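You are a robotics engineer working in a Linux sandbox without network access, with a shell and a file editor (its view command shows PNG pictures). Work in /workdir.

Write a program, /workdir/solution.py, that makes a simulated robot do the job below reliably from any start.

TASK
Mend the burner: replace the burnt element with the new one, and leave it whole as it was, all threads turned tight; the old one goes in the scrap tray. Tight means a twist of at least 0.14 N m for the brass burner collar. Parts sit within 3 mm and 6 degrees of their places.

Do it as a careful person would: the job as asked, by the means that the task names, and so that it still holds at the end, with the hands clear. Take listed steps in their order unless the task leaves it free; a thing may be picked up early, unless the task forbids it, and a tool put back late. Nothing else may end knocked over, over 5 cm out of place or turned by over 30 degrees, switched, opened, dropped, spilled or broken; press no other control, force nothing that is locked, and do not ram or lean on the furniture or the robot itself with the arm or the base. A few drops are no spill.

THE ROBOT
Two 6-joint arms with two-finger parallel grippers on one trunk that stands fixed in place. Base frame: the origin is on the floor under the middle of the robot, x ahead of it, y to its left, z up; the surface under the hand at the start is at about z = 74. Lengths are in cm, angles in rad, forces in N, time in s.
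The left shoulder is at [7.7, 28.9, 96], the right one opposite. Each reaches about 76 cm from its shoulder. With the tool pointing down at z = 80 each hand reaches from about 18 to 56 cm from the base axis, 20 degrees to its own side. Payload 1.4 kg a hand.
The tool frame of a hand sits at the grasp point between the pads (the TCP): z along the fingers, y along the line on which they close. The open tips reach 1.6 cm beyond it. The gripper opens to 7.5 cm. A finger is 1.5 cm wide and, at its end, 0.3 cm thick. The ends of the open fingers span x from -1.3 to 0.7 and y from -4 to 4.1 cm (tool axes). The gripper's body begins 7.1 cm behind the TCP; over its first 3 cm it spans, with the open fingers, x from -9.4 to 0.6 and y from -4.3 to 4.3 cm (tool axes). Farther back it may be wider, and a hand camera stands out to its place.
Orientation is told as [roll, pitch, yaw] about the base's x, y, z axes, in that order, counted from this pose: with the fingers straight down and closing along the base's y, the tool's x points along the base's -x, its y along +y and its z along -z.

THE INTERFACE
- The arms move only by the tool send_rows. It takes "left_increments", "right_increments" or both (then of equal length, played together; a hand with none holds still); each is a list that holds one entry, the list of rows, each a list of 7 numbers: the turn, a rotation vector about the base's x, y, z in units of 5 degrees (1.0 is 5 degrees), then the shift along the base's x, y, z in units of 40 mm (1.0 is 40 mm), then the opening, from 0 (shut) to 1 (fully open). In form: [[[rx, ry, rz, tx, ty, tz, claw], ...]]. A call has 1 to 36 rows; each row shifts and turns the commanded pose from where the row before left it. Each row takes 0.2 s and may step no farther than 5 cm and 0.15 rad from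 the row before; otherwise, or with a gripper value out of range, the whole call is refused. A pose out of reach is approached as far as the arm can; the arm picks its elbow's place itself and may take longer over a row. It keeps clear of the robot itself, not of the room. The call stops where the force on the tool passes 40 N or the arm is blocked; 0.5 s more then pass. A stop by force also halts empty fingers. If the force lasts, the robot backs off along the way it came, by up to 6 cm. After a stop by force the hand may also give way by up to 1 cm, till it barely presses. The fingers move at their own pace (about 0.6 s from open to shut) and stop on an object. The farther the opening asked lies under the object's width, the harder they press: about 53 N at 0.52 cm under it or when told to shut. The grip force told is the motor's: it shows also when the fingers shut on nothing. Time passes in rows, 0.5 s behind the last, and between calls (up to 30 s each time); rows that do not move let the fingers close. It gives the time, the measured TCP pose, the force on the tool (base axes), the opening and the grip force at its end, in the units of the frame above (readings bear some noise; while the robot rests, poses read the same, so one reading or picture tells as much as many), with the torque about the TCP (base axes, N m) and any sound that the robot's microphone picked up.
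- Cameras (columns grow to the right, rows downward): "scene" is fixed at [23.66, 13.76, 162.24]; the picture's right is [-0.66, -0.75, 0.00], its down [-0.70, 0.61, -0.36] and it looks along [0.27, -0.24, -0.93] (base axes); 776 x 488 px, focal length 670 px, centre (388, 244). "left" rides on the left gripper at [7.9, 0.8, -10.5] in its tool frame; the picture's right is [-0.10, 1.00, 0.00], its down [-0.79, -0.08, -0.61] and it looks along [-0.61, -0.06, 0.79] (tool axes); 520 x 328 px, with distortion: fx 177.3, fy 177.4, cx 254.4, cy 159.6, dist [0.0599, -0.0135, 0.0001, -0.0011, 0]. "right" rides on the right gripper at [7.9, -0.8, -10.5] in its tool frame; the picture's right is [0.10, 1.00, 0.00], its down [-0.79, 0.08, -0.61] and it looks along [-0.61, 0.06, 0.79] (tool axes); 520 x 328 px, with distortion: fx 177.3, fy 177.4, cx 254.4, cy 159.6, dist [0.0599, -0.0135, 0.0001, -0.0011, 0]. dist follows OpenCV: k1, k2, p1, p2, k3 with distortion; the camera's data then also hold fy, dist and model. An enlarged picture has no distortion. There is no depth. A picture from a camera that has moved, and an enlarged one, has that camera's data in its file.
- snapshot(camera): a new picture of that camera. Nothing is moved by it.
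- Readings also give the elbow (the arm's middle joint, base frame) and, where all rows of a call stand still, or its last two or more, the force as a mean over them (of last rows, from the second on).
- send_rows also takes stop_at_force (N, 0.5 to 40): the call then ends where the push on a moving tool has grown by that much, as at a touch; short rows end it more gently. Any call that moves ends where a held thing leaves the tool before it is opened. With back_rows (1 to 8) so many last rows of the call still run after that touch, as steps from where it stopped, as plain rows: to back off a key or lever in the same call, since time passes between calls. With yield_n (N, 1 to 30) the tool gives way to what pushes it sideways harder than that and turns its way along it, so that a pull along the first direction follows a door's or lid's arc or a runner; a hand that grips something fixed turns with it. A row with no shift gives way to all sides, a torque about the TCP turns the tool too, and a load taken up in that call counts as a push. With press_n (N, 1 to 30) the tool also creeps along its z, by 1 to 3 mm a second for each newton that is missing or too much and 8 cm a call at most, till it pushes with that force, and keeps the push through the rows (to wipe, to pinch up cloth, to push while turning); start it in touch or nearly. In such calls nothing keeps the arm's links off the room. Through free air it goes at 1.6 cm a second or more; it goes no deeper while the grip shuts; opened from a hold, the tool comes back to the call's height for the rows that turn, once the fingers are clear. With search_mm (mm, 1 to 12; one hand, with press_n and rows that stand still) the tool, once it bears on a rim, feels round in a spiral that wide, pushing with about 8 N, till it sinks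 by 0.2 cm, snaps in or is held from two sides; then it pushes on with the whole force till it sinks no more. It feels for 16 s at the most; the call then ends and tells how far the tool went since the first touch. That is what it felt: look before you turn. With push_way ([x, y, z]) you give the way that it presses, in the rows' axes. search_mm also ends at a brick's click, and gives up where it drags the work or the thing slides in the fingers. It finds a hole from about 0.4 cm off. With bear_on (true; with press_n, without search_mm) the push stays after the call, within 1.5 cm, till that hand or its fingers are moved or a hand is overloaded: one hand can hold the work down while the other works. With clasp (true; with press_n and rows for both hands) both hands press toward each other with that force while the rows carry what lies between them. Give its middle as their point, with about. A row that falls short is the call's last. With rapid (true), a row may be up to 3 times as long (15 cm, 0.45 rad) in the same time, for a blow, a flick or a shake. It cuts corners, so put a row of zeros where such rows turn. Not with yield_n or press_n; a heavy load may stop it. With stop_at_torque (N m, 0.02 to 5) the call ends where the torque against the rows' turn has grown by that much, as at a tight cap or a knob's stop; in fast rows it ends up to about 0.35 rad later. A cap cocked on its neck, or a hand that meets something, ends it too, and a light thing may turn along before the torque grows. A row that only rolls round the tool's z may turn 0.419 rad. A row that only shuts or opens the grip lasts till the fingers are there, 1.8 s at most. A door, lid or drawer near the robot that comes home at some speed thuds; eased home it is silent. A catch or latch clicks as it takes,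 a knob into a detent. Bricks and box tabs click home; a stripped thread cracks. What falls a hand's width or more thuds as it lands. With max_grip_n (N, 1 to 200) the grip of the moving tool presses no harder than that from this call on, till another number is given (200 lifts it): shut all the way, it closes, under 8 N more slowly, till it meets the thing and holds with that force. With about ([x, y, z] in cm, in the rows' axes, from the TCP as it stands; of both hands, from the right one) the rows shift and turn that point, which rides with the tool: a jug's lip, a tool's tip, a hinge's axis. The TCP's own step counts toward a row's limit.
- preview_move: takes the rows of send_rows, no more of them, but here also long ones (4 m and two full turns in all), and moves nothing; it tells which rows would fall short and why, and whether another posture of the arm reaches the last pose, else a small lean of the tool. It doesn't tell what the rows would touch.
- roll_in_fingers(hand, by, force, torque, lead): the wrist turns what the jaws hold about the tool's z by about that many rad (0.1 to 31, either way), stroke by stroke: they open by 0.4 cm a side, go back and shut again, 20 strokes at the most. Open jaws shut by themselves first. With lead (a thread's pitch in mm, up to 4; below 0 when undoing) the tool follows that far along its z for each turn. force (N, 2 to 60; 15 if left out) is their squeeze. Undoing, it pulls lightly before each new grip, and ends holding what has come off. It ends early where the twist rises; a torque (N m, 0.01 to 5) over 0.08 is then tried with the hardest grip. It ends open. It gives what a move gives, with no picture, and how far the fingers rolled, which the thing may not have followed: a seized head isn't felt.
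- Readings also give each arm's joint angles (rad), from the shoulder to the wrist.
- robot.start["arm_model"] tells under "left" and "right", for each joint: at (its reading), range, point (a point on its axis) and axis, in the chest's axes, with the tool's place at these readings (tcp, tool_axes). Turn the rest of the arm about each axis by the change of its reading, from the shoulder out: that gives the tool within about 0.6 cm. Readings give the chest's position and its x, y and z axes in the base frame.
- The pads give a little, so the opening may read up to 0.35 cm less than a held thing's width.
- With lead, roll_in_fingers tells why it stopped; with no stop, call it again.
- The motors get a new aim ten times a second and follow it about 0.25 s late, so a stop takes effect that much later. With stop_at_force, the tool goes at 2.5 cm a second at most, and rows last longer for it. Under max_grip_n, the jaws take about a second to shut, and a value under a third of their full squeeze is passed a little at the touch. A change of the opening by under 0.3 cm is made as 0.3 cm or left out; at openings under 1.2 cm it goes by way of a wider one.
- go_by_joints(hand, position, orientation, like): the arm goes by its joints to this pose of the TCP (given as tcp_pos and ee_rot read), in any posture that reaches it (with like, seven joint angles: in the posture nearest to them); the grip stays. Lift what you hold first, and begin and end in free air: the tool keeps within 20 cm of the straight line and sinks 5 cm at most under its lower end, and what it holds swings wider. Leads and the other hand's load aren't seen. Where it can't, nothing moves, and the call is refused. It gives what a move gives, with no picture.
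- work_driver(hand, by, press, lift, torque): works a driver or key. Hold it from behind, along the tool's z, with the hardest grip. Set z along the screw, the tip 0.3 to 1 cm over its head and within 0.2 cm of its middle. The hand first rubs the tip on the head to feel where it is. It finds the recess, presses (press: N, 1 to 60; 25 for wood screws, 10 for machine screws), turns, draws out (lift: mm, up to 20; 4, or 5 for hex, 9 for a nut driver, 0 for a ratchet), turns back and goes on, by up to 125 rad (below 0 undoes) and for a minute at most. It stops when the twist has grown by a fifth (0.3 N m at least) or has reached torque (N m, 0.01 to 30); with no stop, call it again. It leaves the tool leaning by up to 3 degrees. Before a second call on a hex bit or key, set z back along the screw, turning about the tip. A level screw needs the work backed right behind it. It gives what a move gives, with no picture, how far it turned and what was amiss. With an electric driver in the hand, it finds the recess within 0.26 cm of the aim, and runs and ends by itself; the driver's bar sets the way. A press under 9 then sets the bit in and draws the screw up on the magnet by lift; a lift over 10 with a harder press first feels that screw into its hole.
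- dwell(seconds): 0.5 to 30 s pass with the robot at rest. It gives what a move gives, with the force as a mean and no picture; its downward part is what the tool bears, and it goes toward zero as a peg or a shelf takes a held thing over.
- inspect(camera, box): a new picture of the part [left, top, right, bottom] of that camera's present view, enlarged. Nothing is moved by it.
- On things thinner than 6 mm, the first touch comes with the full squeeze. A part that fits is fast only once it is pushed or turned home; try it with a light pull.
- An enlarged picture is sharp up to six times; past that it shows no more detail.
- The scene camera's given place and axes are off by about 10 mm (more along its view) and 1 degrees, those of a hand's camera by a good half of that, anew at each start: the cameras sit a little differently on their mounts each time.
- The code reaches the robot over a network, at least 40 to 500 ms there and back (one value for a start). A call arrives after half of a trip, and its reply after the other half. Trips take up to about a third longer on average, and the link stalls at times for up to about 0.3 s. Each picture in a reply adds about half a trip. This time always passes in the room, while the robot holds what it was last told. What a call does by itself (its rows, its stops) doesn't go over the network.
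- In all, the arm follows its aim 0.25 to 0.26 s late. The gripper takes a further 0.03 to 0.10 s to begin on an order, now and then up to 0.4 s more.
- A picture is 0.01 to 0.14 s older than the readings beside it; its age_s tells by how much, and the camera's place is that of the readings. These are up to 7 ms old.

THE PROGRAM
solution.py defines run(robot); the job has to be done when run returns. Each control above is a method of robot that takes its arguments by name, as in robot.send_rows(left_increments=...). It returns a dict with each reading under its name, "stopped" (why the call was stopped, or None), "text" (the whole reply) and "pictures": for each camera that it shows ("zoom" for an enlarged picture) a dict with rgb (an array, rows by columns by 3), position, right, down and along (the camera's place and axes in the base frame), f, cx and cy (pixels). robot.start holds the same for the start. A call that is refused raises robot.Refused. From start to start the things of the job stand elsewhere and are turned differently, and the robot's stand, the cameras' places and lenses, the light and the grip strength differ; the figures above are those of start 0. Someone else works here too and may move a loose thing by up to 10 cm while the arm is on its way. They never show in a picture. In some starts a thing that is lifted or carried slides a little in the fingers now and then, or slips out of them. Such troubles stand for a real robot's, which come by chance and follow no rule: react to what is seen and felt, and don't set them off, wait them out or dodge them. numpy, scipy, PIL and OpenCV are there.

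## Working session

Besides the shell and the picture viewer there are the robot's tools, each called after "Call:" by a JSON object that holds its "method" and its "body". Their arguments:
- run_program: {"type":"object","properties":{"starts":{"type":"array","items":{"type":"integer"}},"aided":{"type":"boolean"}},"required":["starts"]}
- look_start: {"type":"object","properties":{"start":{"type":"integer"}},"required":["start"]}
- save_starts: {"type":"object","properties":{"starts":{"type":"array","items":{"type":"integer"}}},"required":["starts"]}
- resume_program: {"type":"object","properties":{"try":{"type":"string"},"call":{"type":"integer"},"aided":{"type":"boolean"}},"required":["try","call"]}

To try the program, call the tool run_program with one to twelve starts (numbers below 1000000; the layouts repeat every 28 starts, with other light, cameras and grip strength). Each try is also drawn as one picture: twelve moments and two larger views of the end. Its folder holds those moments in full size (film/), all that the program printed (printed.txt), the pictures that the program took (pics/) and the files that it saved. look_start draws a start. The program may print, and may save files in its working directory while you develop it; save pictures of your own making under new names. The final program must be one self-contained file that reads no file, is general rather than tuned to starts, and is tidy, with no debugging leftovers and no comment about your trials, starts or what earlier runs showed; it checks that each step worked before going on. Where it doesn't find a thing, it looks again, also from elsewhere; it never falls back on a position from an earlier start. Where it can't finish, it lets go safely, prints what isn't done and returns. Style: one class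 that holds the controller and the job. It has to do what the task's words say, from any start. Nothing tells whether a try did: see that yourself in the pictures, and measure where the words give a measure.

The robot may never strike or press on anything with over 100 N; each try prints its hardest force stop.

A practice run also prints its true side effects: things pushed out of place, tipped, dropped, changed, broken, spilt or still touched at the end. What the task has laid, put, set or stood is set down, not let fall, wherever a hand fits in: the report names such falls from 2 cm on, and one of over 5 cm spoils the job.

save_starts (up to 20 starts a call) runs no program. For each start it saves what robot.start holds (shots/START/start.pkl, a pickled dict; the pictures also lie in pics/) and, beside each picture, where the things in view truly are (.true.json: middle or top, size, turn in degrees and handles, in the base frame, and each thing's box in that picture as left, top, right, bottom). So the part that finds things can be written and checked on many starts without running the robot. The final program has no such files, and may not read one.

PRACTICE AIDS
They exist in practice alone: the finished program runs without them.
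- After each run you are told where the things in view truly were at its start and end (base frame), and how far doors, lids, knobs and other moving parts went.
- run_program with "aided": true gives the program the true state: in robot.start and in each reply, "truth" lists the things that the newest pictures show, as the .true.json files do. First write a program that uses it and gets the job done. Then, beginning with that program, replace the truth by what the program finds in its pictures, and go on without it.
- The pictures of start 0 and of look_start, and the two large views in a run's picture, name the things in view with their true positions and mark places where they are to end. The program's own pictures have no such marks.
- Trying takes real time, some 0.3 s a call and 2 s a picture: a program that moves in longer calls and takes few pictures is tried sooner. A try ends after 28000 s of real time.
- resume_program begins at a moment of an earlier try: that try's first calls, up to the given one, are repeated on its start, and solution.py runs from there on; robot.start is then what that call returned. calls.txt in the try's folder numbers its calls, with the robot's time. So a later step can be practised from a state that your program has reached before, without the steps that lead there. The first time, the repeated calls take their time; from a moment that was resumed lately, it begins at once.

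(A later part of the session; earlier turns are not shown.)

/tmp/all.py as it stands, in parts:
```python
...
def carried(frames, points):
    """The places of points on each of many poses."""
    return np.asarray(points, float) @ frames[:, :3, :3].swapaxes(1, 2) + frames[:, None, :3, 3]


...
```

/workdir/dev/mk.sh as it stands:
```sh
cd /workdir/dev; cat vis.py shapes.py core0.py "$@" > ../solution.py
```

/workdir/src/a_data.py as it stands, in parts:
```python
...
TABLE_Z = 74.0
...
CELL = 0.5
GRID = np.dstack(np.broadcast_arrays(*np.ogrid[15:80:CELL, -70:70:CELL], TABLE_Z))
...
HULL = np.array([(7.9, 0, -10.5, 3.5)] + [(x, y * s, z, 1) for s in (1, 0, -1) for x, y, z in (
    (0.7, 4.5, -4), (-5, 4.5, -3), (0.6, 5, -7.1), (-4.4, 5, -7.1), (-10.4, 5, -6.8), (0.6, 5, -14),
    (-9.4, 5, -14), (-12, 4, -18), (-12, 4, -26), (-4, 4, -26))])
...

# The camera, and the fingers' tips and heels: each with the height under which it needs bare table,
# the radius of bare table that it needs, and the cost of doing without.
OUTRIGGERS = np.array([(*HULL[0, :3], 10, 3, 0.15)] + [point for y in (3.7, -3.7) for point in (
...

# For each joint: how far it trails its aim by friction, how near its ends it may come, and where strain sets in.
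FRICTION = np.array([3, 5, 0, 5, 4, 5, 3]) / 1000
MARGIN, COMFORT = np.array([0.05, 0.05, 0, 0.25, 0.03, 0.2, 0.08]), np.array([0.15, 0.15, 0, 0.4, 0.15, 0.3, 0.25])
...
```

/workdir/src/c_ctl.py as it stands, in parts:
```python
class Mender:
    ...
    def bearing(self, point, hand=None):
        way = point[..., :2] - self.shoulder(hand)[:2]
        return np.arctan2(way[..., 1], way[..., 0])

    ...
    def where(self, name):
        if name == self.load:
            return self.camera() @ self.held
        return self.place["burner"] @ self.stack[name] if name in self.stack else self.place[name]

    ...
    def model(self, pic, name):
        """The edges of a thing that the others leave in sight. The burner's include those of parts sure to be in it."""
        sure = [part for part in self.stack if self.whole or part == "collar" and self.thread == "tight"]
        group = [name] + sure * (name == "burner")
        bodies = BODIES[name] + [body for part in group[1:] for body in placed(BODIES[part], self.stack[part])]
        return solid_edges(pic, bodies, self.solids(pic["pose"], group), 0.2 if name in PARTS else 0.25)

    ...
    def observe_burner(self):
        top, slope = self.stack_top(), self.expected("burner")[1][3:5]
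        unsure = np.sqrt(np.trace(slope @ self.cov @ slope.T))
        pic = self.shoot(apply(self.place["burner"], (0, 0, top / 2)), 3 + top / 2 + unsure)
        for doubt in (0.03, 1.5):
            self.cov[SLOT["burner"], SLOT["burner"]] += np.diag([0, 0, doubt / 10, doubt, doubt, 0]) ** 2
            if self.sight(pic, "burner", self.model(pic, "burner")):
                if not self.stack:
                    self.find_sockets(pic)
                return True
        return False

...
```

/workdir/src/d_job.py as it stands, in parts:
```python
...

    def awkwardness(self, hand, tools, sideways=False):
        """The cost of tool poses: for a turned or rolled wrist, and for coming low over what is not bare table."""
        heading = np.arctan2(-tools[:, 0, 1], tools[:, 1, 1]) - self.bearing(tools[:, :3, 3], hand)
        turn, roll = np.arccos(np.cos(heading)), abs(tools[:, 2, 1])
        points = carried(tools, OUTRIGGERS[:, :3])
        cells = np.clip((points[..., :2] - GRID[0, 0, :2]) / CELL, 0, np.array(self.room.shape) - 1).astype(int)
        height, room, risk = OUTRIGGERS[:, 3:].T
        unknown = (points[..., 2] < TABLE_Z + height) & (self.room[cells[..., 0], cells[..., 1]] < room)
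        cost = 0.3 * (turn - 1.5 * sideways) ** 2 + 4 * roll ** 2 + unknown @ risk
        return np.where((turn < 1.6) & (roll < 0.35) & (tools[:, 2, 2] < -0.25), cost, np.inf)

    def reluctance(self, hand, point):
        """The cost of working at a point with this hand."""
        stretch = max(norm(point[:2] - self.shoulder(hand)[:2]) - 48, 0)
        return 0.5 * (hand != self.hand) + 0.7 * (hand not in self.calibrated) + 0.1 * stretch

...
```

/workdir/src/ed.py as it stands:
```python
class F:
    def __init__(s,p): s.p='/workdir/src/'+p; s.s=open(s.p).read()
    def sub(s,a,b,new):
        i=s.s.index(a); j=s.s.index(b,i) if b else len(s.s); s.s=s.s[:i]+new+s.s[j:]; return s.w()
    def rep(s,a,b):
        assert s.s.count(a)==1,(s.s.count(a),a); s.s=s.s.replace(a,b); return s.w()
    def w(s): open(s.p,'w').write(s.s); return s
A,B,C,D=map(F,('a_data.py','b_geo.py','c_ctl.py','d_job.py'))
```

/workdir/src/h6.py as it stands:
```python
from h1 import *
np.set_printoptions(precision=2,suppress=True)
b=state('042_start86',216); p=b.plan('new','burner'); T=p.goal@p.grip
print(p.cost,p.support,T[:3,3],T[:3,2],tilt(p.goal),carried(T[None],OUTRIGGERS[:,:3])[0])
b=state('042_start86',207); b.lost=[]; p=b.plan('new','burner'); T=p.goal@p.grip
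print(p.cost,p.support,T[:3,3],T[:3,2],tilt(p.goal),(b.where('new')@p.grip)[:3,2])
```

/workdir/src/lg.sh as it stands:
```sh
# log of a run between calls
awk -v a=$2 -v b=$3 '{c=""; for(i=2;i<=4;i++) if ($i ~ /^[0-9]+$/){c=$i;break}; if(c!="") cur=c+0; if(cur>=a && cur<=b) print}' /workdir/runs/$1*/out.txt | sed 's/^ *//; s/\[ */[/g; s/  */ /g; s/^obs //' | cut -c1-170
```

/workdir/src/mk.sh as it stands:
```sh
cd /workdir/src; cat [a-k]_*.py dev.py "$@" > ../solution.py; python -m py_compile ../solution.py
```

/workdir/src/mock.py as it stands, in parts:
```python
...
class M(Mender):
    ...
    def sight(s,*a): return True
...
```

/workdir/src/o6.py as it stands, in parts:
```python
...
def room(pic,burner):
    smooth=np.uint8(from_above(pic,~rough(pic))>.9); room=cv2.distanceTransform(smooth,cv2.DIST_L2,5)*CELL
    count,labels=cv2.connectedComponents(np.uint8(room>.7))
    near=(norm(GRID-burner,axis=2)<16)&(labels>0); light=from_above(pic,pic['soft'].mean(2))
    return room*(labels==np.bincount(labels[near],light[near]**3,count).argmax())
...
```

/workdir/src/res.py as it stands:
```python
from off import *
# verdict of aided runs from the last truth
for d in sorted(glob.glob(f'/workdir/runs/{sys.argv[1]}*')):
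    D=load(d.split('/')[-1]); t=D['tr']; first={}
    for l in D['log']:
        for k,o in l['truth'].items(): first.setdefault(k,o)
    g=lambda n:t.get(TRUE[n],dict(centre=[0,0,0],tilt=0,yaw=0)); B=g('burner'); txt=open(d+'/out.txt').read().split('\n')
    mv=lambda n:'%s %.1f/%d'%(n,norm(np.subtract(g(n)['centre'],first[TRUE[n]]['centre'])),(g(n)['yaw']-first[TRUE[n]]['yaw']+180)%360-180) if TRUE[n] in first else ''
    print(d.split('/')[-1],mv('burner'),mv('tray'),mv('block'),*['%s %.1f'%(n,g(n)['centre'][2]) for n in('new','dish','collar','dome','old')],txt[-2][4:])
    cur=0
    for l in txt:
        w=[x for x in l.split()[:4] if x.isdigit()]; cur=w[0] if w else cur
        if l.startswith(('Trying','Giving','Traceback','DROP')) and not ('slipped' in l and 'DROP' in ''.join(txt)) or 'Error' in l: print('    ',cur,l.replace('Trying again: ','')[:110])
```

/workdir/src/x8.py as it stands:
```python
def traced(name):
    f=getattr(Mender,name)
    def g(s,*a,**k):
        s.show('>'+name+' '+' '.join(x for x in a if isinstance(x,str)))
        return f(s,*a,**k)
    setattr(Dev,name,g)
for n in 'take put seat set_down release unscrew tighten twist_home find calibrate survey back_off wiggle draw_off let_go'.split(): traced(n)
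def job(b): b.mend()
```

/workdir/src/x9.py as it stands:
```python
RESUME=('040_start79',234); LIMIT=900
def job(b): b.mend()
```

```bash
cd /workdir/src && cat > e1.py <<'E'
from ed import *
A.sub('''
# The camera, and the fingers' tips and heels''','''
# For each joint: how far''','''TIPS, HEELS = [(0, 3.7, 1.6), (0, -3.7, 1.6)], [(-10.4, 3.7, -6.8), (-10.4, -3.7, -6.8)]
''')
D.sub('''    def awkwardness''','''    def reluctance''','''    def exposed(self, tools, points, height, room):
        """How many of these points on the hand come under a height where so much bare table has not been seen."""
        points = carried(tools, points)
        cells = np.clip((points[..., :2] - GRID[0, 0, :2]) / CELL, 0, np.array(self.room.shape) - 1).astype(int)
        return ((points[..., 2] < TABLE_Z + height) & (self.room[cells[..., 0], cells[..., 1]] < room)).sum(1)

    def awkwardness(self, hand, tools, sideways=False):
        """The cost of tool poses: for a turned or rolled wrist, and for coming low over what is not bare table."""
        heading = np.arctan2(-tools[:, 0, 1], tools[:, 1, 1]) - self.bearing(tools[:, :3, 3], hand)
        turn, roll = np.arccos(np.cos(heading)), abs(tools[:, 2, 1])
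        exposed = self.exposed(tools, TIPS, 3, 0.5) + self.exposed(tools, HULL[:1, :3], 10, 3)
        able = (turn < 1.6) & (roll < 0.35) & (tools[:, 2, 2] < -0.25) & (self.exposed(tools, HEELS, 3, 0.5) == 0)
        return np.where(able, 0.3 * (turn - 1.5 * sideways) ** 2 + 4 * roll ** 2 + 0.15 * exposed, np.inf)

''')
E
python e1.py; sed -i 's/OUTRIGGERS\[:,:3\]/HEELS/' h6.py; python h6.py; sed -n 112,124p a_data.py; echo "RESUME=('042_start86',207); LIMIT=900
def job(b): b.mend()" > x9.py; grep -n "RESUME" -A14 dev.py | head -50
```

```text
3.0654216054214367 table [ 31.01 -16.51  76.62] [-0.2   0.32 -0.93] 0.39995842721821 [[ 40.32 -25.22  78.98]
 [ 33.9  -28.9   79.08]]
6.3863634943507215 table [ 31.13 -16.72  76.57] [-0.25  0.43 -0.87] 0.39999999999999997 [ 0.28  0.53 -0.8 ]
# Points on the hand behind its finger tips (tool frame), each with the room that it needs.
HULL = np.array([(7.9, 0, -10.5, 3.5)] + [(x, y * s, z, 1) for s in (1, 0, -1) for x, y, z in (
    (0.7, 4.5, -4), (-5, 4.5, -3), (0.6, 5, -7.1), (-4.4, 5, -7.1), (-10.4, 5, -6.8), (0.6, 5, -14),
    (-9.4, 5, -14), (-12, 4, -18), (-12, 4, -26), (-4, 4, -26))])
SIGHT_LINE = np.outer((0.35, 0.5, 0.7), (*HULL[0, :3], 0))
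TIPS, HEELS = [(0, 3.7, 1.6), (0, -3.7, 1.6)], [(-10.4, 3.7, -6.8), (-10.4, -3.7, -6.8)]

# For each joint: how far it trails its aim by friction, how near its ends it may come, and where strain sets in.
FRICTION = np.array([3, 5, 0, 5, 4, 5, 3]) / 1000
MARGIN, COMFORT = np.array([0.05, 0.05, 0, 0.25, 0.03, 0.2, 0.08]), np.array([0.15, 0.15, 0, 0.4, 0.15, 0.3, 0.25])

# What makes up for the collar's weight on an arm that reaches along x: a turn and a shift.
COLLAR_SAG = np.array([(0, -0.012, 0), (0.23, 0, 0.42)])
69:RESUME=None; LIMIT=800
70-def run(robot):
71:    b=Dev(robot,RESUME); t=_time.time(); c=_time.process_time()
72-    try: job(b)
73-    except Exception: print(traceback.format_exc()[-1500:])
74-    finally: b.dump(); print('END calls',b.calls,'clock',b.now['clock'],'real %.0f cpu %.0f'%(_time.time()-t,_time.process_time()-c))
```

```bash
cd /workdir/src && sh mk.sh x9.py && wc -l ../solution.py
```

```text
1799 ../solution.py
```

Call:
{"method": "resume_program", "body": {"try": "042_start86", "call": 207, "aided": true}}

```text
start 86: the program ran to its end; ended at 743 s after 237 calls; force stops 0; side effects: none; picture: runs/043_start86/film.png
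truly, at the start (base frame, cm): incense burner middle [42.6, -12.0, 77.1], turned -83.0 degrees; new element middle [54.0, -21.4, 75.2], turned -139.0 degrees; pierced copper dome middle [42.6, -12.0, 86.5], turned -83.0 degrees; brass burner collar middle [42.6, -12.0, 81.7], turned -83.0 degrees; scrap tray top [42.3, 13.0, 74.4], turned -90.0 degrees; spares block middle [42.3, -31.5, 74.8], turned -90.0 degrees; scrap tray middle [42.3, 13.0, 75.1], turned -90.0 degrees; kohl pencil box middle [50.3, 32.5, 74.8], turned -93.0 degrees; pink mailer right inner wall middle [38.1, 40.1, 74.1], turned to 0.0 degrees (shut 90.0, open 0.0); red stone bangle middle [30.3, -58.7, 74.6], turned 90.0 degrees; gold stone bangle middle [39.0, -58.7, 74.8], turned 90.0 degrees; pink mailer right wall top middle [38.1, 43.5, 74.1], turned to 0.0 degrees (shut 90.0, open 0.0)
truly, at the end (base frame, cm): incense burner middle [42.4, -12.2, 77.1], turned -78.0 degrees; pierced copper dome middle [42.5, -12.2, 86.5], turned -78.0 degrees; brass burner collar middle [42.4, -12.2, 81.7], turned 173.0 degrees; burnt element middle [43.0, 13.4, 75.6], turned -75.0 degrees; scrap tray top [42.3, 13.0, 74.4], turned -90.0 degrees; pink mailer right inner wall middle [38.1, 40.1, 74.1], turned to 0.0 degrees (shut 90.0, open 0.0); spares block middle [42.3, -31.5, 74.8], turned -90.0 degrees; pink mailer right wall top middle [38.1, 43.5, 74.1], turned to 0.0 degrees (shut 90.0, open 0.0); pink mailer right front ear middle [29.4, 48.0, 74.1], turned to -0.0 degrees (shut 90.0, open 0.0); pink mailer right outer wall middle [38.1, 47.0, 74.1], turned to -0.0 degrees (shut 90.0, open 0.0); kohl pencil box middle [50.3, 32.5, 74.8], turned -93.0 degrees; pink mailer right back ear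 middle [46.8, 48.0, 74.1], turned to 0.0 degrees (shut 90.0, open 0.0); scrap tray middle [42.3, 13.0, 75.1], turned -90.0 degrees; red stone bangle middle [30.3, -58.7, 74.6], turned 90.0 degrees; gold stone bangle middle [39.0, -58.7, 74.8], turned 90.0 degrees; nose pin box middle [57.5, 35.0, 74.9], turned -86.0 degrees
truly, parts that move: pink mailer right inner wall turns from 90 (shut) to 0 (open) degrees: 0 at the start, 0 to 0 on the way, 0 at the end; pink mailer right wall top turns from 90 (shut) to 0 (open) degrees: 0 at the start, 0 to 0 on the way, 0 at the end; pink mailer right front ear turns from 90 (shut) to 0 (open) degrees: -0 at the start, -0 to -0 on the way, -0 at the end; pink mailer right outer wall turns from 90 (shut) to 0 (open) degrees: -0 at the start, -0 to -0 on the way, -0 at the end; pink mailer right back ear turns from 90 (shut) to 0 (open) degrees: 0 at the start, 0 to 0 on the way, 0 at the end; pink mailer front wall turns from 90 (shut) to 0 (open) degrees: 0 at the start, 0 to 0 on the way, 0 at the end; pink mailer right lid wing turns from 90 (shut) to 0 (open) degrees: 0 at the start, 0 to 0 on the way, 0 at the end
```

```bash
cd /workdir/src && sh lg.sh 043_start86 0 70 | grep -v '^mv' | head -70; grep -E '^(Trying|Giving|The)' ../runs/043_start86/out.txt
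```

```text
The burner is mended.
```

```bash
cd /workdir/src && sh lg.sh 043_start86 207 290 | grep -v '^mv' | cut -c1-130 | head -60
```

```text
210 new 0.90 [61.61 -15.55 75.82] t89.6 y-28 true [61.6, -18.6, 75.8] t90 y-30 err [-0.55 1.99 0.03]
212 new 0.87 [61.58 -15.45 75.86] t89.6 y-28 true [61.6, -18.6, 75.8] t90 y-30 err [-0.58 2.09 0.07]
214 new 0.88 [61.57 -15.4 75.86] t89.5 y-28 true [61.6, -18.6, 75.8] t90 y-30 err [-0.59 2.14 0.07]
217 new H 0.88 [61.43 -15.47 77.54] t89.2 y-29 true [61.4, -18.6, 77.5] t90 y-31 err [-0.53 2.07 0.05]
pins 218 False y-29 true [61.4, -18.6, 77.5] t90 y-31 err [-0.53 2.07 0.05]
221 new H 0.92 [31.31 -17.07 76.14] t23.2 y-150 true [31.9, -17.6, 77.3] t24 y138 err [-0.83 0.94 -0.06]
pins 222 False y-150 true [31.9, -17.6, 77.3] t24 y138 err [-0.83 0.94 -0.06]
236 new 0.90 [31.82 -16.39 74.04] t30.6 y138 true [33.0, -17.0, 75.1] t30 y140 err [-0.79 1.09 -0.02]
239 new 0.78 [31.89 -16.27 74.12] t30.4 y138 true [33.0, -17.0, 75.1] t30 y140 err [-0.74 1.21 0.05]
241 new 0.77 [31.93 -16.2 74.11] t30.1 y138 true [33.0, -17.0, 75.1] t30 y140 err [-0.69 1.27 0.05]
244 new H 0.72 [31.98 -16.18 76.22] t30.0 y139 true [33.0, -17.0, 77.2] t30 y140 err [-0.65 1.29 0.06]
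pins 245 True y137 true [33.0, -17.0, 77.2] t30 y140 err [-0.65 1.29 0.06]
247 new H 0.89 [41.75 -10.61 83.7 ] t0.4 y-170 true [42.6, -12.0, 84.8] t1 y-167 err [-0.85 1.4 0.1 ]
248 burner 0.97 [41.76 -10.68 74. ] t0.0 y9 true [42.6, -12.1, 77.1] t0 y-82 err [-0.84 1.42 0. ]
250 new H 0.84 [41.71 -10.68 82.63] t0.0 y99 true [42.5, -12.1, 83.7] t0 y102 err [-0.79 1.42 0.13]
251 burner 0.98 [41.76 -10.63 74.01] t0.1 y10 true [42.6, -12.1, 77.1] t0 y-82 err [-0.83 1.47 0.01]
253 burner 0.98 [41.77 -10.63 74.01] t0.1 y10 true [42.6, -12.1, 77.1] t0 y-82 err [-0.82 1.48 0.01]
254 new H 0.86 [41.68 -10.56 81.16] t0.1 y100 true [42.5, -12.0, 82.4] t0 y103 err [-0.82 1.44 -0.04]
256 burner 0.96 [41.79 -10.63 74.01] t0.1 y10 true [42.6, -12.1, 77.1] t0 y-82 err [-0.8 1.47 0.01]
257 new H 0.84 [41.77 -10.59 80.62] t0.1 y100 true [42.6, -12.0, 81.8] t0 y103 err [-0.82 1.42 0.02]
259 burner 0.97 [41.8 -10.64 74.01] t0.1 y10 true [42.7, -12.1, 77.1] t0 y-82 err [-0.9 1.46 0.01]
260 new H 0.79 [41.89 -10.63 79.92] t0.7 y99 true [42.6, -12.1, 81.2] t1 y102 err [-0.72 1.48 -0.08]
263 burner 0.48 [41.79 -10.69 74.01] t0.1 y10 true [42.4, -12.2, 77.1] t0 y-78 err [-0.6 1.52 0.01]
264 new H 0.75 [41.81 -10.68 79.27] t0.3 y100 true [42.5, -12.2, 80.4] t0 y102 err [-0.7 1.51 0.07]
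268 burner 0.49 [41.75 -10.72 74. ] t0.1 y10 true [42.4, -12.2, 77.1] t0 y-78 err [-0.65 1.49 0. ]
269 new S 0.92 [41.73 -10.75 79.29] t0.1 y100 true [42.5, -12.2, 80.4] t0 y102 err [-0.76 1.44 0.09]
272 guard 0.86 [27.2 7.27 74.42] t0.4 y45 true [28.8, 5.9, 74.9] t0 y-45 err [-1.6 1.36 0.37]
274 guard 0.89 [27.13 7.3 74.44] t0.5 y45 true [28.8, 5.9, 74.9] t0 y-45 err [-1.66 1.39 0.39]
276 guard 0.89 [27.12 7.3 74.44] t0.5 y45 true [28.8, 5.9, 74.9] t0 y-45 err [-1.67 1.4 0.39]
279 guard H 0.97 [27.08 7.12 76.25] t0.8 y45 true [28.7, 5.8, 76.7] t1 y-45 err [-1.61 1.33 0.4 ]
282 guard H 0.92 [41.54 -10.71 83.53] t1.7 y10 true [42.5, -12.2, 84.2] t2 y-80 err [-0.98 1.48 0.18]
283 burner 0.78 [41.6 -10.71 74. ] t0.1 y12 true [42.4, -12.2, 77.1] t0 y-78 err [-0.8 1.49 0. ]
285 burner 0.93 [41.6 -10.74 74. ] t0.1 y13 true [42.4, -12.2, 77.1] t0 y-78 err [-0.8 1.46 0. ]
286 guard H 0.91 [41.47 -10.79 82.53] t0.2 y12 true [42.4, -12.2, 83.2] t0 y-77 err [-0.93 1.41 0.18]
288 burner 0.92 [41.58 -10.71 74. ] t0.1 y13 true [42.4, -12.2, 77.1] t0 y-78 err [-0.81 1.49 0. ]
289 guard H 0.93 [41.61 -10.67 82.02] t0.3 y13 true [42.5, -12.1, 82.7] t0 y-76 err [-0.89 1.43 0.17]
```

```bash
cd /workdir/src && grep -n "def sight" -A45 c_ctl.py; cat ../runs/04[23]*/out.txt | awk '$2=="burner"||$3=="burner"{for(i=1;i<=NF;i++) if($i=="burner"){print int($(i+1)*20)/20;break}}' | sort | uniq -c
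```

```text
266:    def sight(self, pic, what, model):
267-        """Correct the filter by a picture of the burner or of the fingers. False if they are not seen."""
268-        guess, slope = self.expected(what)
269-        spread = slope @ self.cov @ slope.T + np.diag([0.001] * 3 + [0.01] * 3) ** 2
270-        seen, share, _, info = fit(pic, [guess], model, spread)
271-        if share < 0.45:
272-            return False
273-        for _ in range(2):
274-            step = self.cov @ slope.T @ np.linalg.solve(spread, difference(seen, self.expected(what)[0]))
275-            self.errors += step[:len(self.errors)]
276-            if "burner" in self.place:
277-                self.place["burner"] = nudged(self.place["burner"], step[SLOT["burner"]])
278-        self.cov -= self.cov @ slope.T @ np.linalg.solve(info @ spread + np.eye(6), info) @ slope @ self.cov
279-        self.cov = (self.cov + self.cov.T) / 2
280-        return True
281-
282-    def assume_burner(self, frame):
283-        """Start the filter's burner afresh at a roughly known pose."""
284-        slot = SLOT["burner"]
285-        self.place["burner"] = pose(rot([0, 0, yaw(frame)]), (*frame[:2, 3], TABLE_Z))
286-        self.cov[slot], self.cov[:, slot] = 0, 0
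287-        self.cov[slot, slot] = np.diag([0.002, 0.002, 0.1, 2, 2, 0.03]) ** 2
288-
289-    def calibrate(self):
290-        """Look at the fingers and at the burner from several postures."""
291-        views = [(7.5, 0, 0.4, 6, 21), (4.5, -1, 0.3, 0, 20), (2, 1, 0.3, 0, 20), (6, 0, 0.7, 6, 20),
292-                 (3, 0, 0.3, 0, 19)]
293-        for opening, *posture in views:
294-            self.claw[self.hand] = opening / 7.5
295-            if self.view(self.place["burner"][:3, 3], *posture):
296-                pic = self.shoot(self.tool()[:3, 3], 4.5)
297-                pic["hidden"][:] = False
298-                self.sight(pic, "fingers", finger_edges(pic, self.read("opening")))
299-                if not self.observe("burner") and not self.spot("burner", self.picture()):
300-                    self.lose("burner")
301-        self.calibrated.add(self.hand)
302-
303-    # ------------------------------------------------------------------------------------------ looking
304-
305-    def where(self, name):
306-        if name == self.load:
307-            return self.camera() @ self.held
308-        return self.place["burner"] @ self.stack[name] if name in self.stack else self.place[name]
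309-
310-    def things(self):
311-        return [*self.place, *(self.stack if "burner" in self.place else []), *([self.load] if self.load else [])]
     24 0
      2 0.45
      1 0.55
      5 0.6
     14 0.65
     52 0.7
    102 0.75
    153 0.8
    153 0.85
    174 0.9
    136 0.95
      1 1
      1 183
      2 185
      1 189
      1 191
      3 194
      1 195
      2 196
      1 198
      2 200
      1 202
      2 205
      1 207
      2 208
      1 209
      2 213
      1 214
      1 215
      2 216
      1 217
      1 219
      1 220
      2 221
      1 223
      1 224
      2 225
      1 226
      1 227
      1 228
      2 229
      1 230
      2 233
      3 234
      1 235
      2 238
      3 239
      3 241
      1 243
      1 244
      1 245
      2 246
      2 247
      1 250
      1 251
      4 252
      2 254
      1 256
      1 257
      1 258
      3 259
      1 264
      1 265
      1 266
      2 267
      1 268
      2 269
      2 271
      1 272
      1 273
      1 275
      1 277
      1 279
      2 281
      1 283
      1 284
      1 285
      1 288
      1 290
      1 292
      1 294
      2 303
      1 308
      1 309
      1 311
      1 318
      1 344
      1 376
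      1 382
      1 384
      1 391
      2 392
      1 394
      1 395
      2 398
      1 399
      2 400
      1 402
      1 403
      1 405
      3 406
      1 408
      1 412
      1 413
      1 415
      2 418
      1 419
      1 421
      1 422
      1 424
      1 434
      1 439
      1 447
      1 463
```

```bash
cd /workdir/src && cat > e1.py <<'E'
from ed import *
C.rep("def sight(self, pic, what, model):","def sight(self, pic, what, model, least=0.45):")
C.rep("        if share < 0.45:\n","        if share < least:\n")
C.rep("for doubt in (0.03, 1.5):","for doubt, least in ((0.03, 0.6), (1.5, 0.45)):  # where it stood, or else slid a little")
C.rep('''self.sight(pic, "burner", self.model(pic, "burner")):''','''self.sight(pic, "burner", self.model(pic, "burner"), least):''')
E
python e1.py; grep -n "def sight\|def observe" dev.py mock.py; cat all28.sh; (time sh all28.sh) 2>&1 | tail -34 | cut -c1-150
```

```text
dev.py:56:    def observe(s,name,*a,**k):
mock.py:47:    def sight(s,*a): return True
mock.py:48:    def observe(s,name,least=0):
cd /workdir/src; python mock.py 0 > /tmp/m0.txt 2>&1 || { tail -8 /tmp/m0.txt; exit; }
seq 0 27 | OMP_NUM_THREADS=1 xargs -P 2 -n 1 python mock.py > /tmp/m.txt 2>&1
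grep -v '^[0-9]' /tmp/m.txt | sort | uniq -c | sort -rn | head -8 | cut -c1-200; grep '^[0-9]' /tmp/m.txt | sort -n | sed -E 's/ pics.*cpu [0-9]+//; s/\}.*/}/; s/ \{\}//; s/calls /c/' | tr '\n' ';' | cut -c1-1500
     28 The burner is mended.
0 t733 c239;1 t730 c239;2 t730 c239;3 t724 c239;4 t727 c239;5 t733 c239;6 t725 c239;7 t740 c239;8 t733 c239;9 t772 c246;10 t730 c239;11 t729 c239;12 t

real	1m22.239s
user	2m36.437s
sys	0m1.580s
```

```bash
cd /workdir/src && sed -i 's/^    D=load(d.split/    if not os.path.exists(d+"\/log.pkl"): print(d,"no log"); continue\n    D=load(d.split/; s/^from off import \*/from off import *\nimport os/' res.py && sh mk.sh x8.py && df -h /workdir | tail -1; du -sh /workdir/runs
```

```text
/dev/vda        252G  2.8G   79G   4% /
1.3G	/workdir/runs
```

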